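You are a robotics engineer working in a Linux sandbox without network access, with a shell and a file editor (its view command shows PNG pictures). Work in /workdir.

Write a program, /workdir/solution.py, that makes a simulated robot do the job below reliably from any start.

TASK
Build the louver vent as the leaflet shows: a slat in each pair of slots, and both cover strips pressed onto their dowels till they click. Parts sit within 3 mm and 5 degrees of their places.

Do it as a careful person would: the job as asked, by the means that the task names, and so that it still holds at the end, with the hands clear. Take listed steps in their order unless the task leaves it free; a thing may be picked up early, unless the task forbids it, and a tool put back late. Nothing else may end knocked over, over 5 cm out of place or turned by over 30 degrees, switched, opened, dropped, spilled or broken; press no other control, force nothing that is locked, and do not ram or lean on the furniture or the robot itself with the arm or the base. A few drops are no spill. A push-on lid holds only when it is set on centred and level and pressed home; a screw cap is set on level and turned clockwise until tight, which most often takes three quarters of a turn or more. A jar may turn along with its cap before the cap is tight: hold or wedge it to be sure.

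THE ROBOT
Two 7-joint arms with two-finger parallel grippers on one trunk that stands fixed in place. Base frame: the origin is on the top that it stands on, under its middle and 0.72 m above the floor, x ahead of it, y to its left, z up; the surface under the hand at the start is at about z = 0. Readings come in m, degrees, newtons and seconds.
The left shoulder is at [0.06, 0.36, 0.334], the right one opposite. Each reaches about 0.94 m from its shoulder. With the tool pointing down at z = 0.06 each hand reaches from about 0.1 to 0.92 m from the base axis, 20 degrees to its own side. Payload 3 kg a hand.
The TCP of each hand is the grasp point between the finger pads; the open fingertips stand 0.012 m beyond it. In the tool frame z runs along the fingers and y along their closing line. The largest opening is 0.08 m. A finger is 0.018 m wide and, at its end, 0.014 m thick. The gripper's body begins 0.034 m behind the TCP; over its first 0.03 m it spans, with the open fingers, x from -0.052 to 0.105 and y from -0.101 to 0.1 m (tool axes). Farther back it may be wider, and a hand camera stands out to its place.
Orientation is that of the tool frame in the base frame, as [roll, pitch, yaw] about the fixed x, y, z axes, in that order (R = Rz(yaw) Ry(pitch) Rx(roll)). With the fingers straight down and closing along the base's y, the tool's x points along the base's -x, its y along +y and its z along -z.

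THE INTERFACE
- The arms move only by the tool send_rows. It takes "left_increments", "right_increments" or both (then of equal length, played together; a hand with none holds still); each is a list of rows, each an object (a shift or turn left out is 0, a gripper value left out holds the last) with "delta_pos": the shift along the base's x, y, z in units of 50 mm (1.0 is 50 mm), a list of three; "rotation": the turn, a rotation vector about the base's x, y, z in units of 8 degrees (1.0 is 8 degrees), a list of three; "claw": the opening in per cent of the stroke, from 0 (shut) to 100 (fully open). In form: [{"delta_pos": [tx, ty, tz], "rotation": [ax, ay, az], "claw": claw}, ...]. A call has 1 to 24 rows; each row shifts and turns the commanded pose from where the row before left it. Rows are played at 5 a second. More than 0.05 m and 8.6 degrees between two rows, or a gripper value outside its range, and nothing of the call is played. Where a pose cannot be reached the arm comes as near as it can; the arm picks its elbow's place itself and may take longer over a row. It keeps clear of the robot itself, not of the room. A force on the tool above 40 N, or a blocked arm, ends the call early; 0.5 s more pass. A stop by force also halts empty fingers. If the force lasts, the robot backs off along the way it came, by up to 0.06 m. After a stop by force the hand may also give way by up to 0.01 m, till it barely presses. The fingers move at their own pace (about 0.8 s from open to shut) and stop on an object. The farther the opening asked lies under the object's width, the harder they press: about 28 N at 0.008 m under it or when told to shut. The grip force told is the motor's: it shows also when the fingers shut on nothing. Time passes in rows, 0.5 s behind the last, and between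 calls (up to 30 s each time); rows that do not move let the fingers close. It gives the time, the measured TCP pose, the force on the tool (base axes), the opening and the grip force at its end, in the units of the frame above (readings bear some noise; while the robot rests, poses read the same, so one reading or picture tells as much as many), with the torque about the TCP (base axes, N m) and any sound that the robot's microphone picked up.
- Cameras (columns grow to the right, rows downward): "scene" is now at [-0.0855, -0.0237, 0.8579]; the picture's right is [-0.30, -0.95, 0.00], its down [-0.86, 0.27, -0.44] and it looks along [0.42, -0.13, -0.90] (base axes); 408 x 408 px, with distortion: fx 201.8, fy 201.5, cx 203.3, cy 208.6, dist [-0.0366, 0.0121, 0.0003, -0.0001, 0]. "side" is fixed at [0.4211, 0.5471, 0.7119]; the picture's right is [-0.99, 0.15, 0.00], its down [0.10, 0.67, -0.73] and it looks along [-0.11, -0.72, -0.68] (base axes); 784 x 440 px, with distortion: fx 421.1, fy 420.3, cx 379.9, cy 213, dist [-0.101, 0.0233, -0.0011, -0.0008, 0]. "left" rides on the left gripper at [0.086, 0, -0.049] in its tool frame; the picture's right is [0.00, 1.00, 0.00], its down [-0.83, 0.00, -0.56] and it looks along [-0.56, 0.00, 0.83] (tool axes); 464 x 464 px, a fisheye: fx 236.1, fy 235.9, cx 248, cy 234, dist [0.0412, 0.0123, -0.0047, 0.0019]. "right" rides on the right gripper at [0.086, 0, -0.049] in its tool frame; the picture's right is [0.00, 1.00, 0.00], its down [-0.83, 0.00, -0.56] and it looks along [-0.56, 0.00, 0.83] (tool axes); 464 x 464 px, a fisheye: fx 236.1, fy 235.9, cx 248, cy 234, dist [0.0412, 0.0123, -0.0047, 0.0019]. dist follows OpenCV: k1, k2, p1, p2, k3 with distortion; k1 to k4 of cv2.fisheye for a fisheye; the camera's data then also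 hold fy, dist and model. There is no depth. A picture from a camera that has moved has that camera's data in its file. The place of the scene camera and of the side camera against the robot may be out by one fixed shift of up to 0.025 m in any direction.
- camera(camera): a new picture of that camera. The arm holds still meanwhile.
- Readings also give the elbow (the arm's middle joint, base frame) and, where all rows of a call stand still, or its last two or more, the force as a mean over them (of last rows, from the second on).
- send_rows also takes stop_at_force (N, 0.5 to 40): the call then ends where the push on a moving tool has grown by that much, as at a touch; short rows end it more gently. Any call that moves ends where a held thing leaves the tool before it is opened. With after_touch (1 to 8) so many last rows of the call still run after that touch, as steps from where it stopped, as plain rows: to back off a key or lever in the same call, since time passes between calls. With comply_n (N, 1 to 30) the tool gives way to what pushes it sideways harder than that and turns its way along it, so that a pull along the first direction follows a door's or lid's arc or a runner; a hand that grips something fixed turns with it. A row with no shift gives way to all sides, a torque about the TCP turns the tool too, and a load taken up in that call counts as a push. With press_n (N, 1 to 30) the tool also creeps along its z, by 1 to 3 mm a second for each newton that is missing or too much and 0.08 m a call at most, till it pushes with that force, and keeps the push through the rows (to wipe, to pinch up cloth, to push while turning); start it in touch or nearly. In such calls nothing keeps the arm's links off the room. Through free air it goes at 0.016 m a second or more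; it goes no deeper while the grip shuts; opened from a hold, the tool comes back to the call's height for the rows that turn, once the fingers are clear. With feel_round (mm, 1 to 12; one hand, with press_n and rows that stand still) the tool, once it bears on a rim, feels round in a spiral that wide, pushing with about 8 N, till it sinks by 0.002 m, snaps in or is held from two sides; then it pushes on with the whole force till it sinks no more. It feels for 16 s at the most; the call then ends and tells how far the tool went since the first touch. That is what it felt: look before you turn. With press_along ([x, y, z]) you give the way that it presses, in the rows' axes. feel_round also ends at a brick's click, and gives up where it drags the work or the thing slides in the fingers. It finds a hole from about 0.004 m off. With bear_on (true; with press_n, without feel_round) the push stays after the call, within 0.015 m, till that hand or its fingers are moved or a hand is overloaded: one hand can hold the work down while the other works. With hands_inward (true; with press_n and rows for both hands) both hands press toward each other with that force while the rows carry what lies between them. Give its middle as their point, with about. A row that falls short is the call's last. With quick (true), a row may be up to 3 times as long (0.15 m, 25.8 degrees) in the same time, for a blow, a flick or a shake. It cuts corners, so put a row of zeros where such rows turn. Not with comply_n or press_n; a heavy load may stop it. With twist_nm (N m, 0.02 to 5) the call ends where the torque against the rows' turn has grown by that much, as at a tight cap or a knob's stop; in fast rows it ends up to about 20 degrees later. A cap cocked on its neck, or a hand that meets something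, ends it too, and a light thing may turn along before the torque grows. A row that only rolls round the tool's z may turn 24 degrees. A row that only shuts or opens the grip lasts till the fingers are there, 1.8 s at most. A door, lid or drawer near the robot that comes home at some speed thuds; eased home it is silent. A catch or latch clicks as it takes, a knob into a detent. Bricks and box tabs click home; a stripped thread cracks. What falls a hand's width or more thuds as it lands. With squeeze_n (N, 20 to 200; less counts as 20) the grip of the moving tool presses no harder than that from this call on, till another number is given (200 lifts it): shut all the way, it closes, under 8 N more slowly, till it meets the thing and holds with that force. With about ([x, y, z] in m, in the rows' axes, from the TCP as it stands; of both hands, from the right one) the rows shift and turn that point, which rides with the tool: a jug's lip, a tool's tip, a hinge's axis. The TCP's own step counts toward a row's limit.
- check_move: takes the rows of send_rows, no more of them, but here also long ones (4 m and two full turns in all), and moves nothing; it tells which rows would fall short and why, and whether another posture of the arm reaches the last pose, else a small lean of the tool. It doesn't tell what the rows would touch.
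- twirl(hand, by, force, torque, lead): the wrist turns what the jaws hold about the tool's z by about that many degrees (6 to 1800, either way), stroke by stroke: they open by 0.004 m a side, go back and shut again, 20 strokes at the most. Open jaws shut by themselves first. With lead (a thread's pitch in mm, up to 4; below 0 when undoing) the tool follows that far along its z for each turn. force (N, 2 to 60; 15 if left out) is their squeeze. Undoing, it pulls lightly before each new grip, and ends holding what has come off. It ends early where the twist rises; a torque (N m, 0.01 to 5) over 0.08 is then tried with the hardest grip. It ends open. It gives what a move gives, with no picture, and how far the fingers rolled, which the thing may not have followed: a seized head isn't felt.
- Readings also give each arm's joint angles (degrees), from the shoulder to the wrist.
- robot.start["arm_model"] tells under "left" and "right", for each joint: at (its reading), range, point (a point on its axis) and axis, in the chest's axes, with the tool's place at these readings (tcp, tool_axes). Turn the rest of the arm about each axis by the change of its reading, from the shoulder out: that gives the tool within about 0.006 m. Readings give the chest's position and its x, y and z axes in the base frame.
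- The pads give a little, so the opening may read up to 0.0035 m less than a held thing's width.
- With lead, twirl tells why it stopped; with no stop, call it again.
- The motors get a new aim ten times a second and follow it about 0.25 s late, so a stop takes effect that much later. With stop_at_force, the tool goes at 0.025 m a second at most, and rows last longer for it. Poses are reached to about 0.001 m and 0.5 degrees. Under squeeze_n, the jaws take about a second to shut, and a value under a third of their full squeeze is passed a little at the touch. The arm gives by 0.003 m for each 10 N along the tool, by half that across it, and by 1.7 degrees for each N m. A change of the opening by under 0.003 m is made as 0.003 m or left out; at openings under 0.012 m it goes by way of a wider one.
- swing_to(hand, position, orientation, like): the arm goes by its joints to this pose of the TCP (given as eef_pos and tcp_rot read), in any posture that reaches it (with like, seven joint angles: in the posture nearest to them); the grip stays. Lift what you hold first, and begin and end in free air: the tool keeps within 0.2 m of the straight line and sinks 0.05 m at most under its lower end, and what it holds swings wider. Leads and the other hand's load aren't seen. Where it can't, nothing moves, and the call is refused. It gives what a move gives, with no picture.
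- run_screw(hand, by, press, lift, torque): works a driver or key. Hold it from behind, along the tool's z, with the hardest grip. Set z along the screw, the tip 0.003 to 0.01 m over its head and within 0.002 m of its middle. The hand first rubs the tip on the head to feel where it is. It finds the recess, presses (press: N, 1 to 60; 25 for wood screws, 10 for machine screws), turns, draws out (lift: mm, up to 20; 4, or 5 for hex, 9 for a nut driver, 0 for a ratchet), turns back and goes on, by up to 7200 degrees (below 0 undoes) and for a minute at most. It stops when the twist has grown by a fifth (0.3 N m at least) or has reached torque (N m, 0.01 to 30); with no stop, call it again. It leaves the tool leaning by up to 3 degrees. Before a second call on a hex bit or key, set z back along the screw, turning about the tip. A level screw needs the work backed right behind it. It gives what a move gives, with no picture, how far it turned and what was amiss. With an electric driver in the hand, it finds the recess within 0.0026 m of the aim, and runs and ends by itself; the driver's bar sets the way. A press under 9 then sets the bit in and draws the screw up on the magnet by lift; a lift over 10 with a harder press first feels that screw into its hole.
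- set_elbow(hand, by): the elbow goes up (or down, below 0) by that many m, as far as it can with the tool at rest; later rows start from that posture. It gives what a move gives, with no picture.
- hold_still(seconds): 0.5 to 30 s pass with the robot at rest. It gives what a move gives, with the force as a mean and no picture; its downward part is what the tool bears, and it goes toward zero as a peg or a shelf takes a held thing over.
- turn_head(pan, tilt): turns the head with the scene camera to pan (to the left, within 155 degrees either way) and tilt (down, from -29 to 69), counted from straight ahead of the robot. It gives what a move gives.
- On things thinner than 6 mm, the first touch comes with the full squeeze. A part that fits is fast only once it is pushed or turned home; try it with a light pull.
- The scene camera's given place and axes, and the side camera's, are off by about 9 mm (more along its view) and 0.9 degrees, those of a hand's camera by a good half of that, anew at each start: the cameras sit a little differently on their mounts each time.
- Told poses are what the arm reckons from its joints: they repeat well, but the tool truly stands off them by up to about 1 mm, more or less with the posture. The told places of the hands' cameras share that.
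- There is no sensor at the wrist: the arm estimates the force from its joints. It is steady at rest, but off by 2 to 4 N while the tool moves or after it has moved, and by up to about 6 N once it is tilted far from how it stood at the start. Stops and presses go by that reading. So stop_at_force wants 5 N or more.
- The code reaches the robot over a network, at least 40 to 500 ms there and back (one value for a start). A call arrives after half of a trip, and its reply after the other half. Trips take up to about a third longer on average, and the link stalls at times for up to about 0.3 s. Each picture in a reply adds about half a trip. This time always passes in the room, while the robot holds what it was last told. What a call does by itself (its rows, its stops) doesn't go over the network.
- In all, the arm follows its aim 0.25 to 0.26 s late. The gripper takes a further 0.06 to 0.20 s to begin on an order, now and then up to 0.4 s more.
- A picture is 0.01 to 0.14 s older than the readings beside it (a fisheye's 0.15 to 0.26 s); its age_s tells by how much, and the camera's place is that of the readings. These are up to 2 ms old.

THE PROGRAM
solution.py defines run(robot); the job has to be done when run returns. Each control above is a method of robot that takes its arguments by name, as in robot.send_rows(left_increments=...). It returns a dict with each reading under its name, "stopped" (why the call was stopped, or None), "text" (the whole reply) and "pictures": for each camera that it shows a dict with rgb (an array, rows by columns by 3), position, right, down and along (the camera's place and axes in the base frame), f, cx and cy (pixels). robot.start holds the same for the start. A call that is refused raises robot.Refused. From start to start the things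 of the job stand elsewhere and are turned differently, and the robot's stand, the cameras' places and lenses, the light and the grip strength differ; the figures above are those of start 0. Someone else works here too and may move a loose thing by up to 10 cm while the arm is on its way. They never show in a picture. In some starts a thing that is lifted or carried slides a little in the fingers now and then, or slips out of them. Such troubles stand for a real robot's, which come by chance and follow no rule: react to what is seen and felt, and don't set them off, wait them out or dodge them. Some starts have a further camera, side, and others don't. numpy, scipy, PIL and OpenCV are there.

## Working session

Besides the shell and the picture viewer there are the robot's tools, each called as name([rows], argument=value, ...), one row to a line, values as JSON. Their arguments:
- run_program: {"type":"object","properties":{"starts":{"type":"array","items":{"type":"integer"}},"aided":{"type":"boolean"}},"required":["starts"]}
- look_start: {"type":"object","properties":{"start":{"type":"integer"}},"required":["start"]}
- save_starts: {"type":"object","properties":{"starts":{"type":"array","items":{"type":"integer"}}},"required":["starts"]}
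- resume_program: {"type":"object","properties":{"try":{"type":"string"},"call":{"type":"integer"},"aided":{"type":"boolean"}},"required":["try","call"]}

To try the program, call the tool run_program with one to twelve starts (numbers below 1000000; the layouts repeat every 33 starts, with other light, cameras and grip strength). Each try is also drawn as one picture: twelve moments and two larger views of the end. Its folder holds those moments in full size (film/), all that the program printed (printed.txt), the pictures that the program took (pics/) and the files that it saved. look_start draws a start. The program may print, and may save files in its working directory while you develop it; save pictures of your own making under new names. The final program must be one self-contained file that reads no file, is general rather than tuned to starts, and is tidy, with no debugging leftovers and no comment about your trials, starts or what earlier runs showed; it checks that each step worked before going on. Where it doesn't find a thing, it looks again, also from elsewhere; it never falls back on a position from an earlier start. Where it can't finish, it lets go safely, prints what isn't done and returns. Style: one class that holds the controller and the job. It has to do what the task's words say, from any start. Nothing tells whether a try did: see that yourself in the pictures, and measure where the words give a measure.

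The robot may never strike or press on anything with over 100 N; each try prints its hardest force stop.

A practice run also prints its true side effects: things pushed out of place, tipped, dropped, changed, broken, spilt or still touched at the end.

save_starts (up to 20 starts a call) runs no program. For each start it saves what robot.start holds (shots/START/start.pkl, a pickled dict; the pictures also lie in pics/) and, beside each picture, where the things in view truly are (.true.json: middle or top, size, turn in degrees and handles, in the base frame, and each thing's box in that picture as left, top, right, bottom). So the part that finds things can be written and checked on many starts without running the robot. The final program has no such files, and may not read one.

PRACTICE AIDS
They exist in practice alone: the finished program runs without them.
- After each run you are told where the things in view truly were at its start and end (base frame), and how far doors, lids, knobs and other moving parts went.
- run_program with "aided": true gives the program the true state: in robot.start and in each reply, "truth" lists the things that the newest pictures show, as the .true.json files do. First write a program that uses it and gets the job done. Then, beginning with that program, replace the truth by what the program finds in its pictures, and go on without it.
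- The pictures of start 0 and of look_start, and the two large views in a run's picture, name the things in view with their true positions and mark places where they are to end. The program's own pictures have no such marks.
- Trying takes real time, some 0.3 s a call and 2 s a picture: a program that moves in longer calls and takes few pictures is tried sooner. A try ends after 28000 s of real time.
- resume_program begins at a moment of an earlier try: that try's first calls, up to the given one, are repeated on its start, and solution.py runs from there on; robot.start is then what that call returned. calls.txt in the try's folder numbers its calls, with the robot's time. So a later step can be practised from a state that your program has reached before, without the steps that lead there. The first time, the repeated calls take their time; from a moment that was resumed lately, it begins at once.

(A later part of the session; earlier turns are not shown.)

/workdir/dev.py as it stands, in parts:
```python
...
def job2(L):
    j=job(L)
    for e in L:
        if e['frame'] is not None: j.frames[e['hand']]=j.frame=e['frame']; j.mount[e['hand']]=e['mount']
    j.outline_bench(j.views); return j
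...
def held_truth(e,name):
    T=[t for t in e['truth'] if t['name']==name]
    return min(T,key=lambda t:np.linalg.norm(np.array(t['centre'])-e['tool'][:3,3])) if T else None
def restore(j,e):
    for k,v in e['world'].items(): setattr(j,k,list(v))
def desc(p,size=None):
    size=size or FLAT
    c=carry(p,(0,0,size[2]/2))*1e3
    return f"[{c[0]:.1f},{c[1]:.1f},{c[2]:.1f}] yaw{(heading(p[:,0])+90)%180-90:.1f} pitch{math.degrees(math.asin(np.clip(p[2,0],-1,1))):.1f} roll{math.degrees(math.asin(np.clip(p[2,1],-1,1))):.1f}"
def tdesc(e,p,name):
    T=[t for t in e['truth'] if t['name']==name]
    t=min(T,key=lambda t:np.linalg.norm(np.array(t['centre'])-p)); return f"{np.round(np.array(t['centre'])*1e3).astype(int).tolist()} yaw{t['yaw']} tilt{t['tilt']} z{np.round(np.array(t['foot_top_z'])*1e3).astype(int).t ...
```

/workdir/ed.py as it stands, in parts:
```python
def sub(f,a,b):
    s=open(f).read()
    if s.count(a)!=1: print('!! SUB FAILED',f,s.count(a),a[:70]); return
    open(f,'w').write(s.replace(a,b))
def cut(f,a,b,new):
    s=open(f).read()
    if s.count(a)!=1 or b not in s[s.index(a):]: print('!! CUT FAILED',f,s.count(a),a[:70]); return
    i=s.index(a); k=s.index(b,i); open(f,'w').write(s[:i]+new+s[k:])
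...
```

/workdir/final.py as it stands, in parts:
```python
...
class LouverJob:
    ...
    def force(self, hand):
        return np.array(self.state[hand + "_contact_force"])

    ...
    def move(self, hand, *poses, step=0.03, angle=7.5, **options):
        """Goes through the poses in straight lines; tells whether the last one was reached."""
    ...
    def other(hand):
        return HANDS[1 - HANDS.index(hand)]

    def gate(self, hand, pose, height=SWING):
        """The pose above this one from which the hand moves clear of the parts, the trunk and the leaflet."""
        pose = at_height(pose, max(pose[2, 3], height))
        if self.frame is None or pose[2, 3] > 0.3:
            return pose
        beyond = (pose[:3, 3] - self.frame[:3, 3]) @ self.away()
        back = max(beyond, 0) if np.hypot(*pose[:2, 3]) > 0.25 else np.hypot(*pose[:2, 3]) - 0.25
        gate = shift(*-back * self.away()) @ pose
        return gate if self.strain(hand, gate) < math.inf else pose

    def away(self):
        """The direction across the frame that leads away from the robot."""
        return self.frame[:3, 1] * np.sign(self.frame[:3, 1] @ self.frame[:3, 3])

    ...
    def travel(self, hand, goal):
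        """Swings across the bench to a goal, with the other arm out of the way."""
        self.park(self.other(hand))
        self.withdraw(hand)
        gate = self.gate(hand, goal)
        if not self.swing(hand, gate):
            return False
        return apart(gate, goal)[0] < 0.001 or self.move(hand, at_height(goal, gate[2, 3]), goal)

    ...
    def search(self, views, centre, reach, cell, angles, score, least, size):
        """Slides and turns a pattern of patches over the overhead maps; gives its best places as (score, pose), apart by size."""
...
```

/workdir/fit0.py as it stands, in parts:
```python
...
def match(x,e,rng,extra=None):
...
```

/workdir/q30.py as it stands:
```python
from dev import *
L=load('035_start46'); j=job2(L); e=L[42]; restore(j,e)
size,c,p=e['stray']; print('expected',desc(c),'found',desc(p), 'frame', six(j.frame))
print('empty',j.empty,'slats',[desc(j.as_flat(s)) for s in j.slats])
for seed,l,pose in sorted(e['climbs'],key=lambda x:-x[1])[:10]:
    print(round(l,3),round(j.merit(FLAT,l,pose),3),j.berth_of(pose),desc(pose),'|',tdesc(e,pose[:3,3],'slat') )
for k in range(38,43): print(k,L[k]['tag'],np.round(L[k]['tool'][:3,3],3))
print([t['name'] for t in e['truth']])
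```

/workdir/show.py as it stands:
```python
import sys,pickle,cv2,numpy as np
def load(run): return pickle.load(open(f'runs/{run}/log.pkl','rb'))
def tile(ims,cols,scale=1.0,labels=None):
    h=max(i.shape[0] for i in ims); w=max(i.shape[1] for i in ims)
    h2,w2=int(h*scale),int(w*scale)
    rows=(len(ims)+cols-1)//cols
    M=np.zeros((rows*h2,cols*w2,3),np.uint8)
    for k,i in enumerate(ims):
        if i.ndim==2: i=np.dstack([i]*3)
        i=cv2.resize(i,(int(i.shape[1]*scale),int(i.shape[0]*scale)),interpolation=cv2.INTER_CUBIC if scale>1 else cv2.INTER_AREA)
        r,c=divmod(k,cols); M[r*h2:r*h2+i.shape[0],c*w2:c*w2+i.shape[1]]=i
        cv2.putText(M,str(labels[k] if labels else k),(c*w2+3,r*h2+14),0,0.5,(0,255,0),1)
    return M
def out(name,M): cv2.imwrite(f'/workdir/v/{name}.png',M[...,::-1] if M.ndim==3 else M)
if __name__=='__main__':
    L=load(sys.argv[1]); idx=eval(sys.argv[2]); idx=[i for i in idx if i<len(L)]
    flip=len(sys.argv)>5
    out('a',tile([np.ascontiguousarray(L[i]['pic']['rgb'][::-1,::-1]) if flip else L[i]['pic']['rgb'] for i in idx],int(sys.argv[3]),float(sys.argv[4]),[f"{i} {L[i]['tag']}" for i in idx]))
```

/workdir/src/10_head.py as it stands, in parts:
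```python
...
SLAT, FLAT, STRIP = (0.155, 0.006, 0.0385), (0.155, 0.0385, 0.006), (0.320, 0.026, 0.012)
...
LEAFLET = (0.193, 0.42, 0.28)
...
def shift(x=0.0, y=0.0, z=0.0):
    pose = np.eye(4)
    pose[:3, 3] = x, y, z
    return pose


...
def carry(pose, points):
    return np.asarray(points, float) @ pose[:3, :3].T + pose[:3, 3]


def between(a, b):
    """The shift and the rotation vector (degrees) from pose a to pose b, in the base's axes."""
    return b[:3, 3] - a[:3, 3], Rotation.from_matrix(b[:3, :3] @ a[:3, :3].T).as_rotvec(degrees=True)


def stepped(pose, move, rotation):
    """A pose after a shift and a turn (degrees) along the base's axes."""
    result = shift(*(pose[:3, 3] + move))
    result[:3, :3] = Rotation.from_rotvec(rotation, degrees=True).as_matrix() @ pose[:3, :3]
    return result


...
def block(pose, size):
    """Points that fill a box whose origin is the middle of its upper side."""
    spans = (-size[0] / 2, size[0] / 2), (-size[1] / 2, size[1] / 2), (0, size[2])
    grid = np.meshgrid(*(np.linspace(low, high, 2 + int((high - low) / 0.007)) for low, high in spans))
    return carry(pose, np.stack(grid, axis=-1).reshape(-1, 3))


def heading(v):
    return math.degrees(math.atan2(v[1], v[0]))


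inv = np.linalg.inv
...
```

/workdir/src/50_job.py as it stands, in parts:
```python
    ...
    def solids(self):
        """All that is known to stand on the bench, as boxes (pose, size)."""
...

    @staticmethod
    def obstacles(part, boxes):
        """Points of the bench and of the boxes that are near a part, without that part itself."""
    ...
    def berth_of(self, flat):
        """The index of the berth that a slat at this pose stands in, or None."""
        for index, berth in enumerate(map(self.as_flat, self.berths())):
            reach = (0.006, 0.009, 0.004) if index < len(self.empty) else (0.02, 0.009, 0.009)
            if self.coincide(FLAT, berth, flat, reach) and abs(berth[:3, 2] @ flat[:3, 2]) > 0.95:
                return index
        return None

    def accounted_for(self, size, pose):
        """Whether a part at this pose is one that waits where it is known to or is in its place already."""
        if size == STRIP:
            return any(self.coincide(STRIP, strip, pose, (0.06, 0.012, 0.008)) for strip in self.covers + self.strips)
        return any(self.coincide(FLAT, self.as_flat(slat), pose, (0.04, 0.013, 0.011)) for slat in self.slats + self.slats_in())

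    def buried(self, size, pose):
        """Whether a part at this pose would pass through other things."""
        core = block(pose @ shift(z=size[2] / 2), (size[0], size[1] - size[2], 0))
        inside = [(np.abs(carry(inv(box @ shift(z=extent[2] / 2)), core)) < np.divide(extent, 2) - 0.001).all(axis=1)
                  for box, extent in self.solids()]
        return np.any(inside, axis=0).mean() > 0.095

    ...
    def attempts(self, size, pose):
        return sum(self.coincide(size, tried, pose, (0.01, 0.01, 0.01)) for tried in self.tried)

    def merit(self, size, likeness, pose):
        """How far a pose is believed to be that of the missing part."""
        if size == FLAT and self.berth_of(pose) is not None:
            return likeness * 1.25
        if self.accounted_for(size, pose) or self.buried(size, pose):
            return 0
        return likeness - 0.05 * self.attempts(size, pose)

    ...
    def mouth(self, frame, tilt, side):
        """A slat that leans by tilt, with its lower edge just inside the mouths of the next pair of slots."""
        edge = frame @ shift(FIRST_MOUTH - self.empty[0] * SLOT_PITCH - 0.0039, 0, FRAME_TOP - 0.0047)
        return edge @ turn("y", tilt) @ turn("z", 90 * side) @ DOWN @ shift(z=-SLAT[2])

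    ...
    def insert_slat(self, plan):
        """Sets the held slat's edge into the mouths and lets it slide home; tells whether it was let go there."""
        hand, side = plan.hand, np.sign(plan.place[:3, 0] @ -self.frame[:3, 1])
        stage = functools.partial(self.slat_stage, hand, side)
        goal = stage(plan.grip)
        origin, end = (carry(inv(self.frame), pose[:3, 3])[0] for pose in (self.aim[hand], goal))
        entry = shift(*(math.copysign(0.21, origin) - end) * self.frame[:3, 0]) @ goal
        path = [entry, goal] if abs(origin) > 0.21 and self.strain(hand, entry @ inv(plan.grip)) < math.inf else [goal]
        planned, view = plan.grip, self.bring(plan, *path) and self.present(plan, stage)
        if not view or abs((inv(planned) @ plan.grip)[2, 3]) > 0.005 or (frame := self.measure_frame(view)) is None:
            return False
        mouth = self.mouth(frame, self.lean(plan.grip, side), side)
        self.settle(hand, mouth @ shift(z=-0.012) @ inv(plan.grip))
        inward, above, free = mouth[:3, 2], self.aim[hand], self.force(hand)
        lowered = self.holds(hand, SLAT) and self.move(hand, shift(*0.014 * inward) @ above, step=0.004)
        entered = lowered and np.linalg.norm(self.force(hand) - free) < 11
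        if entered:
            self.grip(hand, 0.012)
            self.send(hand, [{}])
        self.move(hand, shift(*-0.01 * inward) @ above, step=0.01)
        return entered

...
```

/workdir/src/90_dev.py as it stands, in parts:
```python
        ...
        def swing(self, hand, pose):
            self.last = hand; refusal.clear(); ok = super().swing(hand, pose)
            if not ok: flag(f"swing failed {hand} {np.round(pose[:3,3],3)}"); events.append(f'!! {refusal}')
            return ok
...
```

```bash
cd /workdir && cat > q31.py <<'E'
import re,glob,sys,numpy as np
from scipy.spatial.transform import Rotation as R
np.set_printoptions(suppress=True,precision=1,linewidth=200)
rows=[]
for f in sorted(sum((glob.glob(f'runs/{p}*/events.txt') for p in sys.argv[1:]),[])):
    L=[l for l in open(f).read().split('\n') if re.match(r'[\d.]+ \S+ [lr] \[',l)]
    for a,b in zip(L,L[1:]):
        if 'settle<insert_slat' in a and ' move<insert_slat' in b:
            def P(l):
                m=re.findall(r'\[([-\d., ]+)\]',l); return [np.array(eval(x)) for x in m[:4]]
            pa,pb=P(a),P(b); M=R.from_euler('xyz',pa[1],degrees=True).as_matrix()
            d=(pb[0]-pa[0])@M; F=(pb[2]-pa[2])@M; dr=(R.from_euler('xyz',pa[1],degrees=True).inv()*R.from_euler('xyz',pb[1],degrees=True)).as_rotvec(degrees=True)
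            rows.append((f.split('/')[1],a.split()[0],a.split()[2],d,F,dr,pa[3],pa[1]))
print(len(rows))
F=np.array([r[4] for r in rows]); n=np.linalg.norm(F,axis=1)
print(np.histogram(n,[0,2,3,4,5,6,7,8,9,10,11,13,20,50])[0])
for h in 'lr':
    k=np.array([r[2]==h for r in rows])&(n<9); print(h,k.sum(),F[k].mean(0),F[k].std(0))
for r in rows:
    if np.linalg.norm(r[4])>6: print(*r[:3],'d',r[3],'F',r[4],'dr',r[5],'q',r[6],r[7])
E
python3 q31.py 030 031 032 033 034 035
```

```text
416
[146 111  93  21  20   9   3   5   1   2   2   2   1]
l 184 [ 0.  -0.1 -1.4] [1.2 1.3 1.5]
r 224 [ 0.1 -0.2 -1.9] [1.4 1.5 2. ]
032_start14 225.9 r d [-0.9 -0.1 12.5] F [ 1.4  1.1 -7.9] dr [-0.1  0.  -0. ] q [  3  14  10 147  58  33 -42] [ 150.7   -5.1 -177.1]
032_start14 298.4 r d [-1.8  0.2 12.3] F [ 0.6  2.6 -6. ] dr [-0.2  0.2  0.2] q [  3  14  10 147  58  32 -42] [ 151.2   -4.7 -177. ]
032_start17 336.3 r d [ 0.7  0.4 11.4] F [ 3.3  0.  -8.2] dr [ 0.  -0.6 -0. ] q [ 11  25  32 135  78  12 -37] [147.9   0.3 179.8]
033_start15 426.5 r d [-0.1 -0.1 11.6] F [ 0.4  0.1 -8. ] dr [-0.  -0.1 -0. ] q [ 25  16  17 145  90  17 -47] [150.9  -0.1 180. ]
033_start15 462.1 r d [-0.2  0.  11.5] F [ 1.5 -0.5 -6. ] dr [-0.1  0.  -0. ] q [ 30  18  16 142  90  16 -44] [151.1   0.1 180. ]
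033_start15 493.6 r d [ 0.8 -0.2  8.9] F [  7.5  -0.6 -14.8] dr [ 0.  -0.4 -0. ] q [ 31  20  17 139  91  13 -42] [151.    0.6 179.8]
033_start15 584.0 r d [-0.1 -0.2 12.6] F [-0.  -0.1 -6.5] dr [-0.1  0.3  0.1] q [ 33  20  15 139  93  15 -44] [150.    0.5 180. ]
033_start15 747.1 r d [-0.2  0.  11.7] F [-0.7 -1.3 -6.5] dr [-0.  -0.1 -0. ] q [ -2  35  45 143   1  -6  33] [ 151.     0.  -179.8]
033_start15 844.5 r d [-1.7  0.1 11.7] F [ 3.6 -1.1 -6.1] dr [-0.1  0.4 -0. ] q [  5  35  44 135  21   4  17] [ 152.    -4.6 -177.5]
033_start18 620.7 r d [-1.5  1.4  5.2] F [ 10.2  -0.6 -23.2] dr [-0.1  0.  -0.2] q [ 22  29  23 127  56  18 -13] [ 150.6   -5.  -177.2]
033_start29 158.1 l d [-0.   0.2 10. ] F [-3.1 -2.8 -6.9] dr [0.1 0.  0.2] q [  63   36  -13  108  -14   63 -120] [-148.2   -0.2    0.3]
034_start0 287.3 r d [ 0.7  0.3 11.1] F [ 7.6  1.6 -9.5] dr [ 0.  -0.3 -0.2] q [-49  29  64 154  38   8 -27] [149.    0.2 179.8]
034_start0 532.1 r d [-4.   0.5 11.8] F [ 5.  -0.1 -7.2] dr [0. 0. 0.] q [  4  24  24 132  36  37  -9] [ 153.6  -16.2 -172.2]
034_start0 567.9 r d [-4.2 -0.8 11.3] F [ 3.2 -2.5 -5.2] dr [ 0.2 -0.   0.1] q [  3  27  28 131  33  34  -4] [ 153.6  -16.  -172. ]
034_start14 75.9 r d [-2.  -0.  12.4] F [-0.1  2.9 -5.4] dr [-0.1 -0.  -0.1] q [  2  14  11 147  58  32 -41] [ 151.1   -5.2 -177.5]
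034_start15 440.4 l d [-4.  -0.3 10.5] F [ 2.7 -0.5 -6.2] dr [ 0.  -0.5 -0. ] q [ 19  25  20 126 -18  61  56] [ 153.9  -15.8 -172.3]
034_start26 329.7 l d [-0.7  0.1 11.2] F [-4.8 -1.2 -7.7] dr [-0.   0.5  0.1] q [  63   32  -16  116  -14   58 -122] [-148.9   -0.1    0.1]
034_start32 400.0 r d [-3.   0.5  9.3] F [ 8.  -0.1 -9. ] dr [ 0.  -0.4 -0.2] q [ 34  26   1 125  50  42 -11] [ 152.9  -16.  -172. ]
034_start4 218.7 l d [-0.8 -0.6 13.5] F [-1.9 -0.5 -6.1] dr [ 0.1 -0.3  0.1] q [ 34  36  17 108 -32  67  71] [ 148.8    0.2 -179.8]
035_start39 211.0 r d [ 0.1  0.2 13. ] F [-3.  -0.8 -6.1] dr [0.  0.1 0.2] q [ -2  21  36 142  74  14 -42] [ 149.9    0.4 -179.9]
035_start41 531.8 r d [-4.4  0.  10.2] F [ 3.6 -3.8 -5.7] dr [ 0.  -0.4 -0. ] q [ 10  30  26 126  33  34   1] [ 153.9  -16.2 -172.2]
035_start46 191.3 r d [-0.9  0.1 10.8] F [ 3.7  1.6 -9.9] dr [-0.1 -0.3 -0.1] q [  9  20  22 140  62  24 -30] [ 150.6   -5.  -177.2]
035_start46 380.6 r d [-0.5  0.8  9.7] F [  9.4  -0.5 -13.5] dr [ 0.1 -0.2 -0. ] q [ 24  29  21 127  55  19 -12] [ 150.9   -5.2 -177. ]
035_start46 529.5 r d [-1.4  1.   9.6] F [ 3.1  0.9 -9.6] dr [-0.1 -0.2 -0.1] q [ 23  28  21 127  58  21 -15] [ 149.6   -5.6 -176.4]
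035_start56 405.9 l d [-1.3  0.3 11.2] F [-4.6 -2.6 -6. ] dr [ 0.1  0.5 -0.1] q [  27   28   18  122  -35   61 -110] [-147.9    0.     0.1]
```

```bash
cd /workdir && cat > q32.py <<'E'
from dev import *
L=load('035_start46'); tr=L[0]['trail']; print(len(tr),[c for c,_ in tr][:20])
for c,T in tr:
    if 370<c<385: print(c,[t for t in T if t['name']=='slat' and t['centre'][2]>0.04])
e=[e for e in L if e['tag']=='present'][0]
print([t for t in e['truth'] if t['name']=='louver frame'], held_truth(e,'slat'))
E
python3 q32.py; sed -n 1,12p runs/035_start46/calls.txt
```

```text
505 [2.0, 4.1, 4.9, 6.0, 8.2, 10.3, 11.2, 13.2, 14.0, 16.8, 17.6, 20.8, 21.6, 26.6, 29.2, 30.1, 32.2, 33.1, 35.9, 36.7]
370.3 []
372.9 []
374.5 []
375.4 []
376.9 []
378.1 []
379.4 []
380.6 []
382.1 []
383.4 []
384.4 []
[{'name': 'louver frame', 'centre': [0.445, -0.03, 0.023], 'size': [0.354, 0.21, 0.047], 'yaw': -90.0, 'tilt': 0, 'foot_top_z': [0.0, 0.047]}] None
1 2.0 s swing_to
2 4.1 s swing_to
3 4.9 s send_rows
4 5.0 s camera
5 6.0 s send_rows
6 6.1 s camera
7 8.2 s swing_to
8 10.3 s swing_to
9 11.2 s send_rows
10 11.3 s camera
11 13.2 s swing_to
12 14.0 s send_rows
```

```bash
cd /workdir && cat > q33.py <<'E'
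from dev import *
R=[]
for run in sorted(glob.glob('runs/034*')+glob.glob('runs/035*')):
    L=load(os.path.basename(run))
    name=[t['name'] for t in L[0]['start']['truth'] if 'slat' in t['name'] and 'stand' not in t['name'] and 'rack' not in t['name']]
    for e in L:
        if e['tag']!='present' or len(e['fits'])<3: continue
        fr=[f for f in e['fits'] if len(f[0])==390]; sl=[f for f in e['fits'] if len(f[0])<200 and len(f[0])!=144]
        if not fr or not sl or len(sl)>2: continue
        T=[t for t in e['truth'] if t['size'][0]==0.155]; F=[t for t in e['truth'] if t['name']=='louver frame']
        if not T or not F: continue
        t=min(T,key=lambda t:np.linalg.norm(np.array(t['centre'])-e['tool'][:3,3]))
        c=carry(sl[-1][2],(0,0,SLAT[2]/2))
        if np.linalg.norm(c-t['centre'])>0.006: continue
        est=c-fr[-1][2][:3,3]; tru=np.array(t['centre'])-(*F[0]['centre'][:2],0)
        R.append((e['hand']=='right',np.sign(e['tool'][0,0]),*((est-tru)*1e3),*((c-t['centre'])*1e3),np.sign(e['tool'][1,2])))
R=np.array(R)
for h in (0,1):
    for s in (-1,1):
      for w in (-1,1):
        k=(R[:,0]==h)&(R[:,1]==s)&(R[:,-1]==w)
        if k.sum(): print('right' if h else 'left',s,w,k.sum(),'rel',R[k,2:5].mean(0),R[k,2:5].std(0),'abs',R[k,5:8].mean(0))
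E
python3 q33.py
```

```text
Traceback (most recent call last):
  File "/workdir/q33.py", line 21, in <module>
    k=(R[:,0]==h)&(R[:,1]==s)&(R[:,-1]==w)
       ~^^^^^
IndexError: too many indices for array: array is 1-dimensional, but 2 were indexed
```

```bash
cd /workdir && cat > q34.py <<'E'
from dev import *
L=load('035_start46')
e=[e for e in L if e['tag']=='present'][0]
print([(t['name'],t['size']) for t in e['truth']]); print([(len(f[0]),round(f[3],2)) for f in e['fits']])
E
python3 q34.py
```

```text
[('louver slat', [0.006, 0.155, 0.038]), ('louver slat', [0.006, 0.155, 0.038]), ('louver slat', [0.006, 0.155, 0.038]), ('louver slat', [0.006, 0.155, 0.038]), ('louver slat', [0.006, 0.155, 0.038]), ('louver slat', [0.006, 0.155, 0.038]), ('louver slat', [0.006, 0.155, 0.038]), ('louver slat', [0.006, 0.155, 0.038]), ('louver slat', [0.006, 0.155, 0.038]), ('cover strip', [0.32, 0.026, 0.012]), ('cover strip', [0.32, 0.026, 0.012]), ('louver frame', [0.354, 0.21, 0.047]), ('slat stand', [0.1, 0.2, 0.024]), ('leaflet', [0.42, 0.193, 0.265]), ('folding rule', [0.235, 0.017, 0.034])]
[(112, np.float64(0.83)), (112, np.float64(0.81)), (390, np.float64(0.88))]
```

```bash
cd /workdir && sed -i "s/t\['size'\]\[0\]==0.155/t['name']=='louver slat'/" q33.py && python3 q33.py
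```

```text
left -1 1 78 rel [ 0.31  0.35 -0.03] [0.44 0.49 0.69] abs [ 0.4  -0.01 -0.2 ]
left 1 1 18 rel [-0.1   0.36 -0.06] [0.35 0.46 0.36] abs [-0.07  0.39 -0.15]
right -1 1 124 rel [ 0.21  0.27 -0.04] [0.44 0.56 0.7 ] abs [ 0.03  0.03 -0.05]
```

```bash
cd /workdir && grep -E ' (380.6|382.1|529.5|531\.[0-9]) s' runs/035_start46/calls.txt; grep -E ' (287.3|288\.[0-9]|289\.[0-9]) s' runs/034_start0/calls.txt; grep -E ' (400.0|401\.[0-9]) s' runs/034_start32/calls.txt; grep -E ' (620.7|622\.[0-9]) s' runs/033_start18/calls.txt; grep -E ' (493.6|495\.[0-9]) s' runs/033_start15/calls.txt
cat > solution.py <<'E'
import numpy as np
from scipy.spatial.transform import Rotation
def run(robot):
    s = robot.start; h = 'right'
    M = Rotation.from_euler('xyz', s[h + '_tcp_rot'], degrees=True).as_matrix(); p0 = np.array(s[h + '_eef_pos'])
    def show(t, s): print(t, np.round((np.array(s[h + '_eef_pos']) - p0) @ M * 1e3, 1), np.round(np.array(s[h + '_contact_force']) @ M, 1), s[h + '_tcp_rot'])
    show('start', s)
    for d in ((1, 0, 0), (1, 0, 0), (-1, 0, 0), (0, 1, 0), (0, -2, 0), (0, 1, 0)):
        s = robot.send_rows(right_increments=[{'delta_pos': (M @ np.array(d) / 50).tolist()}]); show(d, s)
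E
```

```text
300 380.6 s send_rows
301 382.1 s send_rows
405 529.5 s send_rows
406 531.1 s send_rows
217 287.3 s send_rows
218 288.8 s send_rows
314 400.0 s send_rows
315 401.3 s send_rows
495 620.7 s send_rows
496 622.1 s send_rows
404 493.6 s send_rows
405 495.0 s send_rows
406 495.8 s send_rows
407 495.9 s camera
```

resume_program(try="035_start46", call=301)

```text
start 46: the program ran to its end; ended at 387 s after 6 calls; force stops 0; side effects: lv slat6 is still touched; picture: runs/036_start46/film.png
truly, at the start (base frame, m): louver slat middle [0.446, 0.392, 0.031], turned -123.0 degrees; louver slat middle [0.425, 0.358, 0.031], turned -123.0 degrees; louver slat middle [0.403, 0.325, 0.031], turned -123.0 degrees; louver slat middle [0.381, 0.291, 0.031], turned -123.0 degrees; louver slat middle [0.365, -0.302, 0.031], turned -70.0 degrees; louver slat middle [0.379, -0.34, 0.031], turned -70.0 degrees; louver slat middle [0.392, -0.377, 0.031], turned -70.0 degrees; louver slat middle [0.405, -0.415, 0.031], turned -70.0 degrees; louver slat middle [0.419, -0.453, 0.031], turned -70.0 degrees; cover strip middle [0.102, 0.014, 0.006], turned 96.0 degrees; cover strip middle [0.232, 0.147, 0.006], turned -107.0 degrees; slat stand middle [0.392, -0.377, 0.012], turned 20.0 degrees; leaflet middle [0.693, 0.014, 0.133], turned -93.0 degrees; spring clamp middle [0.751, 0.436, 0.012], turned -98.0 degrees; slat stand middle [0.414, 0.341, 0.012], turned -33.0 degrees; louver frame middle [0.445, -0.03, 0.023], turned -90.0 degrees
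truly, at the end (base frame, m): louver slat middle [0.445, 0.027, 0.02], turned -90.0 degrees; louver slat middle [0.445, 0.055, 0.02], turned -90.0 degrees; louver slat middle [0.446, -0.001, 0.02], turned -90.0 degrees; louver slat middle [0.445, -0.029, 0.02], turned -90.0 degrees; louver slat middle [0.446, -0.141, 0.02], turned -90.0 degrees; louver slat middle [0.445, -0.113, 0.02], turned -90.0 degrees; louver slat middle [0.445, 0.062, 0.047], turned -90.0 degrees; louver slat middle [0.445, -0.057, 0.02], turned -90.0 degrees; louver slat middle [0.445, -0.085, 0.02], turned -90.0 degrees; cover strip middle [0.102, 0.014, 0.006], turned 96.0 degrees; cover strip middle [0.232, 0.147, 0.006], turned -107.0 degrees; louver frame middle [0.445, -0.029, 0.023], turned -90.0 degrees; leaflet middle [0.693, 0.014, 0.133], turned -93.0 degrees; slat stand middle [0.414, 0.341, 0.012], turned -33.0 degrees; slat stand middle [0.392, -0.377, 0.012], turned 20.0 degrees
start [0. 0. 0.] [  8.4  -0.9 -12. ] [151.0, -5.0, -177.1]
(1, 0, 0) [-0.   0.2  0.2] [ 4.7  1.2 -9.6] [150.8, -4.9, -176.9]
(1, 0, 0) [0.2 0.1 0.7] [ 2.2  1.4 -8.9] [150.8, -4.9, -176.8]
(-1, 0, 0) [-0.2 -0.7  2.1] [-1.   0.4 -2.9] [150.8, -5.6, -176.9]
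(0, 1, 0) [-0.4 -0.7  2.7] [-1.2  0.4 -2.1] [150.9, -5.6, -176.9]
(0, -2, 0) [-0.3 -1.   3.1] [-0.3  3.5 -2. ] [150.7, -5.5, -176.9]
(0, 1, 0) [-0.3 -0.9  3.1] [-0.5  2.  -1.6] [150.8, -5.5, -176.9]
```

resume_program(try="034_start0", call=218)

```text
start 0: the program ran to its end; ended at 294 s after 6 calls; force stops 0; side effects: lv slat0 is still touched; picture: runs/037_start0/film.png
truly, at the start (base frame, m): louver slat middle [0.409, 0.246, 0.031], turned -88.0 degrees; louver slat middle [0.41, 0.206, 0.031], turned -88.0 degrees; louver slat middle [0.412, 0.166, 0.031], turned -88.0 degrees; louver slat middle [0.413, 0.126, 0.031], turned -88.0 degrees; louver slat middle [0.345, -0.39, 0.031], turned -124.0 degrees; louver slat middle [0.322, -0.423, 0.031], turned -124.0 degrees; louver slat middle [0.3, -0.456, 0.031], turned -124.0 degrees; louver slat middle [0.278, -0.489, 0.031], turned -124.0 degrees; louver slat middle [0.256, -0.523, 0.031], turned -124.0 degrees; cover strip middle [0.215, -0.083, 0.006], turned -92.0 degrees; cover strip middle [0.276, -0.134, 0.006], turned -89.0 degrees; leaflet middle [0.702, -0.117, 0.133], turned -93.0 degrees; slat stand middle [0.3, -0.456, 0.012], turned -34.0 degrees; louver frame middle [0.445, -0.13, 0.023], turned -90.0 degrees; slat stand middle [0.411, 0.186, 0.012], turned 2.0 degrees
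truly, at the end (base frame, m): louver slat middle [0.445, -0.178, 0.047], turned -90.0 degrees; louver slat middle [0.445, -0.185, 0.02], turned -90.0 degrees; louver slat middle [0.445, -0.213, 0.02], turned -90.0 degrees; louver slat middle [0.445, -0.241, 0.02], turned -90.0 degrees; louver slat middle [0.345, -0.39, 0.031], turned -124.0 degrees; louver slat middle [0.322, -0.423, 0.031], turned -124.0 degrees; louver slat middle [0.3, -0.456, 0.031], turned -124.0 degrees; louver slat middle [0.278, -0.489, 0.031], turned -124.0 degrees; louver slat middle [0.256, -0.523, 0.031], turned -124.0 degrees; cover strip middle [0.215, -0.083, 0.006], turned -92.0 degrees; cover strip middle [0.276, -0.134, 0.006], turned -89.0 degrees; louver frame middle [0.445, -0.129, 0.023], turned -90.0 degrees; leaflet middle [0.702, -0.117, 0.133], turned -93.0 degrees; slat stand middle [0.3, -0.456, 0.012], turned -34.0 degrees; slat stand middle [0.411, 0.186, 0.012], turned 2.0 degrees
start [0. 0. 0.] [ 7.4  6.4 -8.1] [149.0, 0.5, 179.8]
(1, 0, 0) [0.  0.2 0.1] [ 3.1  6.5 -5.2] [149.0, 0.6, 179.9]
(1, 0, 0) [0.2 0.3 0.3] [ 0.4  5.9 -4.3] [149.1, 0.6, 179.9]
(-1, 0, 0) [-0.2 -0.2  2. ] [ 0.5  2.7 -3.7] [149.0, -0.2, 180.0]
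(0, 1, 0) [0.  0.  1.9] [ 1.3  1.5 -3.2] [149.2, 0.0, 179.9]
(0, -2, 0) [-0.1 -0.3  2.1] [ 1.   6.8 -3.2] [148.9, -0.1, 179.9]
(0, 1, 0) [ 0. -0.  2.] [-1.2  3.2 -0.3] [149.1, 0.1, 179.9]
```

resume_program(try="034_start32", call=315)

```text
start 32: the program ran to its end; ended at 406 s after 6 calls; force stops 0; side effects: lv slat3 is still touched; picture: runs/038_start32/film.png
truly, at the start (base frame, m): louver slat middle [0.55, 0.393, 0.031], turned -126.0 degrees; louver slat middle [0.526, 0.36, 0.031], turned -126.0 degrees; louver slat middle [0.502, 0.328, 0.031], turned -126.0 degrees; louver slat middle [0.478, 0.296, 0.031], turned -126.0 degrees; louver slat middle [0.532, -0.288, 0.031], turned -96.0 degrees; louver slat middle [0.527, -0.328, 0.031], turned -96.0 degrees; louver slat middle [0.523, -0.368, 0.031], turned -96.0 degrees; louver slat middle [0.519, -0.407, 0.031], turned -96.0 degrees; louver slat middle [0.514, -0.447, 0.031], turned -96.0 degrees; cover strip middle [0.208, -0.223, 0.006], turned 92.0 degrees; cover strip middle [0.279, -0.097, 0.006], turned -89.0 degrees; slat stand middle [0.523, -0.368, 0.012], turned -6.0 degrees; leaflet middle [0.721, -0.004, 0.133], turned -90.0 degrees; louver frame middle [0.445, -0.03, 0.023], turned -90.0 degrees; slat stand middle [0.514, 0.344, 0.012], turned -36.0 degrees; folding rule middle [0.73, -0.5, 0.017], turned -80.0 degrees
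truly, at the end (base frame, m): louver slat middle [0.55, 0.393, 0.031], turned -126.0 degrees; louver slat middle [0.526, 0.36, 0.031], turned -126.0 degrees; louver slat middle [0.445, -0.001, 0.02], turned -90.0 degrees; louver slat middle [0.445, 0.006, 0.048], turned -90.0 degrees; louver slat middle [0.445, -0.141, 0.02], turned -90.0 degrees; louver slat middle [0.445, -0.113, 0.02], turned -90.0 degrees; louver slat middle [0.446, -0.085, 0.02], turned -90.0 degrees; louver slat middle [0.445, -0.057, 0.02], turned -90.0 degrees; louver slat middle [0.445, -0.029, 0.02], turned -90.0 degrees; cover strip middle [0.208, -0.223, 0.006], turned 92.0 degrees; cover strip middle [0.279, -0.097, 0.006], turned -89.0 degrees; louver frame middle [0.445, -0.029, 0.023], turned -90.0 degrees; leaflet middle [0.721, -0.004, 0.133], turned -90.0 degrees; slat stand middle [0.514, 0.344, 0.012], turned -36.0 degrees; slat stand middle [0.523, -0.368, 0.012], turned -6.0 degrees
start [0. 0. 0.] [ 8.7 -0.2 -9.2] [152.9, -15.5, -172.0]
(1, 0, 0) [-0.5 -0.8  3.6] [-2.   0.9 -0.7] [152.9, -16.0, -172.0]
(1, 0, 0) [ 0.2 -0.8  3.6] [-3.3  0.8 -0.5] [152.9, -15.8, -172.1]
(-1, 0, 0) [ 0.2 -0.7  3.8] [-2.2  1.  -0. ] [152.9, -15.9, -172.0]
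(0, 1, 0) [-0.1 -0.6  4. ] [-0.9 -1.3 -0.9] [153.0, -16.1, -172.0]
(0, -2, 0) [ 0.1 -1.   3.7] [-1.1  1.9  1.1] [152.8, -16.0, -172.1]
(0, 1, 0) [ 0.1 -1.1  3.8] [-1.1  1.2  0.7] [152.8, -16.0, -172.1]
```

```bash
cd /workdir && sed -i "s/,'slat')/,'louver slat')/" q30.py && python3 q30.py
```

```text
expected [392.4,-377.2,47.3] yaw20.4 pitch-0.2 roll-0.1 found [427.7,-227.4,58.1] yaw-0.0 pitch-0.9 roll-57.6 frame [445.36 -30.18  -0.01   0.     0.   -89.9 ]
empty [8] slats []
0.527 0.527 None [427.7,-227.4,58.1] yaw-0.0 pitch-0.9 roll-57.6 | [446, -142, 20] yaw-90.0 tilt45 z[4, 36]
0.526 0.526 None [426.3,-227.5,58.5] yaw0.3 pitch-0.2 roll-57.8 | [446, -142, 20] yaw-90.0 tilt45 z[4, 36]
0.396 0 None [423.4,-211.2,24.3] yaw-0.8 pitch-2.4 roll-65.4 | [446, -142, 20] yaw-90.0 tilt45 z[4, 36]
0.369 0.461 2 [392.0,-379.6,34.0] yaw20.4 pitch-0.8 roll-81.2 | [392, -377, 31] yaw-70.0 tilt0 z[12, 51]
0.367 0.459 2 [392.0,-379.6,33.8] yaw20.4 pitch-1.0 roll-81.1 | [392, -377, 31] yaw-70.0 tilt0 z[12, 51]
0.36 0.45 2 [392.1,-379.4,32.9] yaw20.3 pitch0.8 roll-82.0 | [392, -377, 31] yaw-70.0 tilt0 z[12, 51]
0.357 0.447 2 [392.1,-379.7,34.2] yaw20.5 pitch-1.9 roll-81.4 | [392, -377, 31] yaw-70.0 tilt0 z[12, 51]
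0.354 0.442 2 [391.9,-379.7,33.0] yaw20.4 pitch1.2 roll-81.8 | [392, -377, 31] yaw-70.0 tilt0 z[12, 51]
0.35 0.438 2 [392.4,-379.3,34.5] yaw20.5 pitch0.4 roll-81.8 | [392, -377, 31] yaw-70.0 tilt0 z[12, 51]
0.344 0.344 None [409.8,-227.5,52.5] yaw1.2 pitch1.0 roll-48.4 | [446, -142, 20] yaw-90.0 tilt45 z[4, 36]
38 present [0.45 0.05 0.09]
39 look_round [ 0.45 -0.38  0.22]
40 look_round [ 0.45 -0.27  0.16]
41 look_round [ 0.36 -0.38  0.16]
42 look_round [ 0.45 -0.49  0.16]
['louver slat', 'louver slat', 'louver slat', 'louver slat', 'louver slat', 'louver slat', 'louver slat', 'louver slat', 'louver slat', 'cover strip', 'cover strip', 'slat stand', 'folding rule']
```

```bash
cd /workdir && cat > e60.py <<'E'
from ed import *
cut(J,'    def buried(self','    @staticmethod\n    def levelled','''    def can_rest(self, size, pose):
        """Whether a part at this pose neither passes through other things nor hangs in the air."""
        core = block(pose @ shift(z=size[2] / 2), (size[0], size[1] - size[2], 0))
        gaps = np.min([(np.abs(carry(inv(box @ shift(z=extent[2] / 2)), core)) - np.divide(extent, 2)).max(axis=1)
                       for box, extent in self.solids()], axis=0)
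        return np.mean(gaps < -0.001) < 0.095 and min(gaps.min(), core[:, 2].min()) < size[2] / 2 + 0.006

''')
sub(J,'or self.buried(size, pose)','or not self.can_rest(size, pose)')
sub(J,'''        entered = lowered and np.linalg.norm(self.force(hand) - free) < 11
''','''        if lowered and np.linalg.norm(push := self.force(hand) - free) > 7:
            aside = np.sign(push @ mouth[:3, 0]) * mouth[:3, 0]
            self.move(hand, *(shift(*way * aside) @ self.aim[hand] for way in (0.001, 0.002, 0.002, 0.002, 0.0005, 0.0005)))
        entered = lowered and np.linalg.norm(self.force(hand) - free) < 9
''')
sub(J,'''"""Sets the held slat's edge into the mouths and lets it slide home; tells whether it was let go there."""''',
 '''"""Sets the held slat's edge into the mouths, easing an end that catches, and lets it slide home; tells whether it did."""''')
sub(A,'''        gate = shift(*-back * self.away()) @ pose
''','''        gate = shift(*-back * self.away()) @ pose
        out = (gate[:3, 3] - self.arm[self.other(hand)].shoulder) * (1, 1, 0)
        gate = shift(*out * max(0.26 / np.linalg.norm(out) - 1, 0)) @ gate
''')
sub(A,'moves clear of the parts, the trunk and the leaflet','moves clear of the parts, the robot and the leaflet')
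sub(A,'''        if not self.swing(hand, gate):
            return False
''','''        halfway = stepped(self.aim[hand], *np.divide(between(self.aim[hand], gate), 2))
        if not (self.swing(hand, gate) or self.swing(hand, halfway) and self.swing(hand, gate)):
            return False
''')
E
cat ed.py; python3 e60.py; grep -n "can_rest" -A8 src/50_job.py | head -40
cat > q35.py <<'E'
from dev import *
for run in sorted(glob.glob('runs/02[5-9]*')+glob.glob('runs/03[0-5]*')):
    try: L=load(os.path.basename(run))
    except Exception: continue
    ks=[k for k,e in enumerate(L) if e.get('stray') and e['stray'][2] is not None and 'world' in e]
    if not ks: continue
    try: j=job2(L)
    except Exception as x: continue
    for k in ks:
        e=L[k]; restore(j,e); size,c,p=e['stray']
        if size==FLAT and j.berth_of(p) is not None: continue
        core = block(p @ shift(z=size[2] / 2), (size[0], size[1] - size[2], 0))
        gaps = np.min([(np.abs(carry(inv(box @ shift(z=extent[2] / 2)), core)) - np.divide(extent, 2)).max(axis=1) for box, extent in j.solids()], axis=0)
        g=min(gaps.min(), core[:, 2].min())-size[2]/2
        n='louver slat' if size==FLAT else 'cover strip'
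        T=[t for t in e['truth'] or [] if t['name']==n]
        d=min([np.linalg.norm(np.array(t['centre'])-carry(p,(0,0,size[2]/2))) for t in T] or [1])
        print(run[5:],k,n[:1],f'gap {g*1e3:.1f} err {d*1e3:.0f}',j.can_rest(size,p)) if g>0.002 or d>0.008 else print('.',end='')
E
python3 q35.py
```

```text
def sub(f,a,b):
    s=open(f).read()
    if s.count(a)!=1: print('!! SUB FAILED',f,s.count(a),a[:70]); return
    open(f,'w').write(s.replace(a,b))
def cut(f,a,b,new):
    s=open(f).read()
    if s.count(a)!=1 or b not in s[s.index(a):]: print('!! CUT FAILED',f,s.count(a),a[:70]); return
    i=s.index(a); k=s.index(b,i); open(f,'w').write(s[:i]+new+s[k:])
H,A,V,J,D=['/workdir/src/'+n+'.py' for n in ('10_head','30_arm','40_vision','50_job','90_dev')]
322:    def can_rest(self, size, pose):
323-        """Whether a part at this pose neither passes through other things nor hangs in the air."""
324-        core = block(pose @ shift(z=size[2] / 2), (size[0], size[1] - size[2], 0))
325-        gaps = np.min([(np.abs(carry(inv(box @ shift(z=extent[2] / 2)), core)) - np.divide(extent, 2)).max(axis=1)
326-                       for box, extent in self.solids()], axis=0)
327-        return np.mean(gaps < -0.001) < 0.095 and min(gaps.min(), core[:, 2].min()) < size[2] / 2 + 0.006
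328-
329-    @staticmethod
330-    def levelled(size, pose):
--
345:        if self.accounted_for(size, pose) or not self.can_rest(size, pose):
346-            return 0
347-        return likeness - 0.05 * self.attempts(size, pose)
348-
349-    def find_stray(self, size, expected):
350-        """The pose of a slat or strip that lies astray near an expected one, or None."""
351-        centre, seeds = expected[:3, 3], [expected]
352-        views, score = self.look_round(centre), functools.partial(self.lying_score, size)
353-        if len(views) > 1:
...............029_start28 28 l gap -2.5 err 79 True
.....................032_start12 60 l gap 12.3 err 1 False
032_start12 64 l gap -2.6 err 22 True
032_start12 68 l gap -2.6 err 21 True
032_start12 72 l gap -2.7 err 23 True
032_start12 76 l gap 2.8 err 7 True
032_start12 80 l gap 16.5 err 8 False
032_start12 84 l gap -3.2 err 13 True
032_start12 88 l gap 4.6 err 8 True
032_start12 92 l gap -3.4 err 8 True
032_start12 96 l gap -3.2 err 11 True
032_start12 100 l gap -2.7 err 20 True
032_start12 111 l gap 14.5 err 5 False
032_start12 115 l gap -4.0 err 17 True
032_start12 119 l gap 0.2 err 12 True
032_start12 123 l gap -2.7 err 22 True
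032_start12 145 l gap 25.3 err 17 False
032_start12 149 l gap 7.8 err 1 False
032_start17 56 l gap -0.4 err 133 True
032_start17 67 l gap 0.7 err 121 True
032_start8 70 c gap 2.0 err 127 True
032_start8 74 c gap -7.8 err 27 True
...033_start29 26 l gap 12.5 err 110 False
.......035_start46 42 l gap 8.3 err 95 False
..
```

```bash
cd /workdir && cat > q36.py <<'E'
from dev import *
L=load('032_start12'); j=job2(L)
for k in (60,64,80,111,149):
    e=L[k]; restore(j,e); size,c,p=e['stray']; print(k,desc(p),'|',tdesc(e,p[:3,3],'louver slat'),len(j.slats),len(j.grooves),j.empty, round(max(x[1] for x in e['climbs']),2))
print([(t['name'],t['centre'],t['yaw']) for t in L[60]['truth'] if 'slat' not in t['name'] or 'stand' in t['name']])
out('a',tile([L[k]['pic']['rgb'] for k in (57,58,59,60)],4))
E
python3 q36.py
```

```text
60 [541.4,319.1,32.0] yaw32.8 pitch-0.3 roll-89.0 | [541, 320, 31] yaw-58.0 tilt0 z[12, 51] 0 8 [8] 0.47
64 [555.4,325.8,15.5] yaw31.6 pitch0.1 roll68.1 | [541, 320, 31] yaw-58.0 tilt0 z[12, 51] 0 8 [8] 0.45
80 [540.4,320.8,39.4] yaw31.2 pitch2.7 roll-82.9 | [541, 320, 31] yaw-58.0 tilt0 z[12, 51] 0 8 [8] 0.48
111 [541.2,319.0,35.7] yaw32.7 pitch-1.5 roll-84.0 | [541, 320, 31] yaw-58.0 tilt0 z[12, 51] 0 8 [8] 0.51
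149 [542.7,317.4,30.0] yaw33.2 pitch-2.3 roll-85.7 | [542, 318, 31] yaw-57.0 tilt5 z[12, 51] 0 8 [8] 0.61
[('cover strip', [0.127, 0.045, 0.006], 73.0), ('cover strip', [0.225, -0.001, 0.006], -90.0), ('slat stand', [0.509, 0.37, 0.012], 32.0), ('louver frame', [0.395, 0.021, 0.023], -90.0), ('leaflet', [0.668, -0.014, 0.133], -89.0), ('spring clamp', [0.701, 0.486, 0.012], -98.0)]
```

View /workdir/v/a.png

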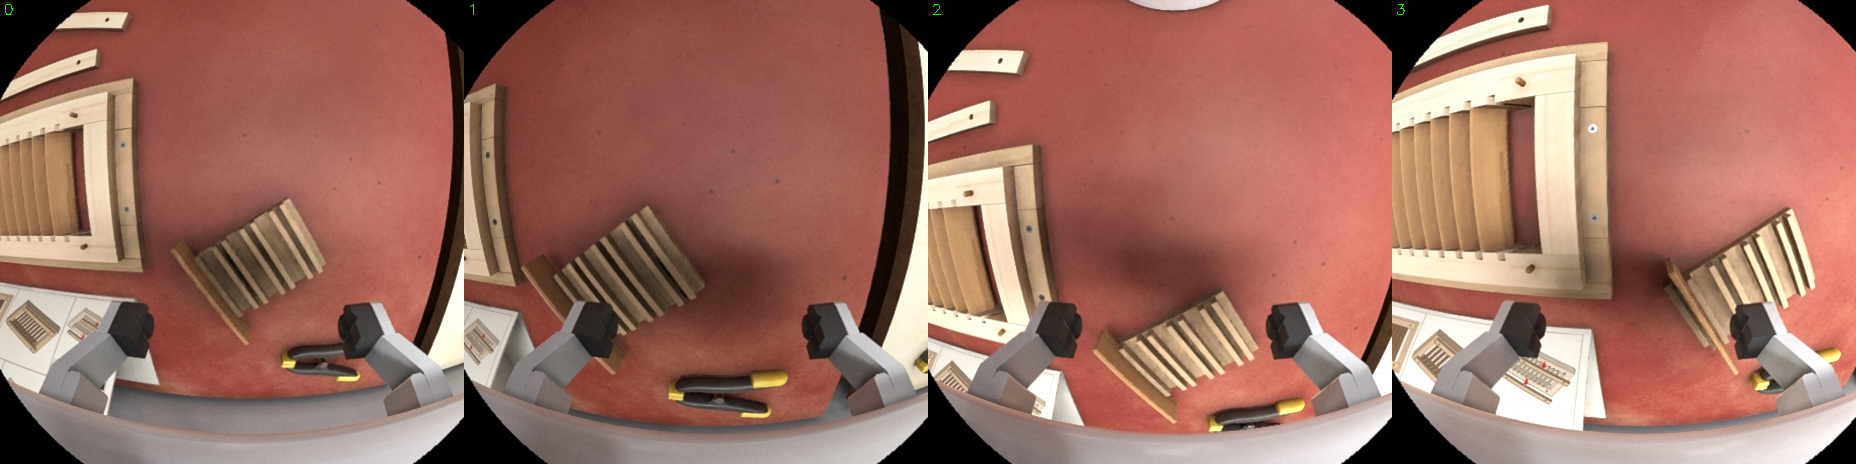

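```bash
cd /workdir && cat > e61.py <<'E'
from ed import *
cut(J,'    def can_rest(self','    @staticmethod\n    def levelled','''    def plausibility(self, size, pose):
        """0 for a part that would pass through other things at this pose, less than 1 if nothing known bears it."""
        core = block(pose @ shift(z=size[2] / 2), (size[0], size[1] - size[2], 0))
        gaps = np.min([(np.abs(carry(inv(box @ shift(z=extent[2] / 2)), core)) - np.divide(extent, 2)).max(axis=1)
                       for box, extent in self.solids()], axis=0)
        if np.mean(gaps < -0.001) > 0.095:
            return 0
        return 1 if min(gaps.min(), core[:, 2].min()) < size[2] / 2 + 0.006 else 0.7

''')
sub(J,'''        if self.accounted_for(size, pose) or not self.can_rest(size, pose):
            return 0
        return likeness - 0.05 * self.attempts(size, pose)''','''        if self.accounted_for(size, pose):
            return 0
        return likeness * self.plausibility(size, pose) - 0.05 * self.attempts(size, pose)''')
E
python3 e61.py; cat > q37.py <<'E'
from dev import *
seen=set()
for run in sorted(glob.glob('runs/03[2-5]*')):
    L=load(os.path.basename(run))
    if L[0].get('parent'): continue
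    j=job2(L)
    behind, angle = j.frame[:3, 3] + 0.15 * j.away(), heading(j.away())
    f=j.search(j.views, behind, 0.2, 0.004, angle - np.arange(78, 103, 1.5), j.leaflet_score, 0.3, (LEAFLET[1], LEAFLET[0]))
    t=[t for t in L[0]['start']['truth'] if t['name']=='leaflet']
    c=carry(j.leaflet,(LEAFLET[0]/2,0,0))
    print(run[5:],[round(v,2) for v,_ in f[:2]], np.round((c[:2]-t[0]['centre'][:2])*1e3) if t else None, round((j.leaflet[:3,3]-j.frame[:3,3])@j.away(),3),end=' | ')
E
python3 q37.py
```

```text
032_start11 [1.71, 0.4] [4. 1.] 0.152 | 032_start12 [1.68, 0.34] [2. 2.] 0.178 | 032_start14 [1.83, 0.46] [-0. -1.] 0.169 | 032_start17 [1.61, 0.4] [  2. -12.] 0.163 | 032_start2 [1.5, 0.47] [4. 3.] 0.182 | 032_start6 [1.75, 0.47] [4. 4.] 0.186 | 032_start61 [1.32] [-2. -6.] 0.154 | 032_start8 [1.65, 0.37] [3. 0.] 0.159 | 033_start12 [1.65, 0.34] [1. 4.] 0.178 | 033_start15 [1.63, 0.79] [2. 3.] 0.146 | 033_start18 [1.59, 0.51] [0. 6.] 0.159 | 033_start19 [1.59, 0.48] [3. 5.] 0.164 | 033_start20 [1.77, 0.33] [2. 2.] 0.162 | 033_start21 [1.51, 0.35] [1. 1.] 0.163 | 033_start22 [1.72, 0.5] [1. 2.] 0.182 | 033_start24 [1.81, 0.49] [1. 0.] 0.151 | 033_start25 [1.74, 0.4] [1. 3.] 0.176 | 033_start26 [1.6, 0.37] [ 3. -1.] 0.153 | 033_start27 [1.64, 0.47] [1. 3.] 0.174 | 033_start29 [1.57, 0.39] [ 1. -8.] 0.163 | 034_start0 [1.88, 0.45] [3. 2.] 0.163 | 034_start1 [1.57, 0.48] [3. 1.] 0.153 | 034_start14 [1.81, 0.48] [ 1. -0.] 0.17 | 034_start15 [1.63, 0.81] [2. 3.] 0.146 | 034_start17 [1.59, 0.36] [  2. -12.] 0.163 | 034_start22 [1.72, 0.51] [1. 3.] 0.182 | 034_start26 [1.55, 0.34] [ 1. -3.] 0.151 | 034_start29 [1.55, 0.36] [ 0. -8.] 0.163 | 034_start3 [1.62, 0.46] [-0.  3.] 0.154 | 034_start31 [1.65] [2. 1.] 0.15 | 034_start32 [1.77, 0.41] [2. 2.] 0.182 | 034_start4 [1.66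] [2. 2.] 0.148 | 035_start35 [1.72, 0.48] [5. 1.] 0.182 | 035_start38 [1.71, 0.44] [ 2. -2.] 0.167 | 035_start39 [1.8, 0.57] [-0.  7.] 0.182 | 035_start40 [1.93, 0.42] [3. 2.] 0.155 | 035_start41 [1.87, 0.38] [ 3. -0.] 0.159 | 035_start42 [1.86, 0.49] [2. 5.] 0.175 | 035_start43 [1.73, 0.47] [ 3. -1.] 0.163 | 035_start46 [1.65, 0.31] [1. 3.] 0.153 | 035_start49 [1.72, 0.42] [ 4. -3.] 0.166 | 035_start56 [1.25, 0.39] [ 1. -9.] 0.162 | 035_start63 [1.55, 0.74] [2. 4.] 0.146 | 035_start94 [1.44] [ 5. -7.] 0.158 | 
```

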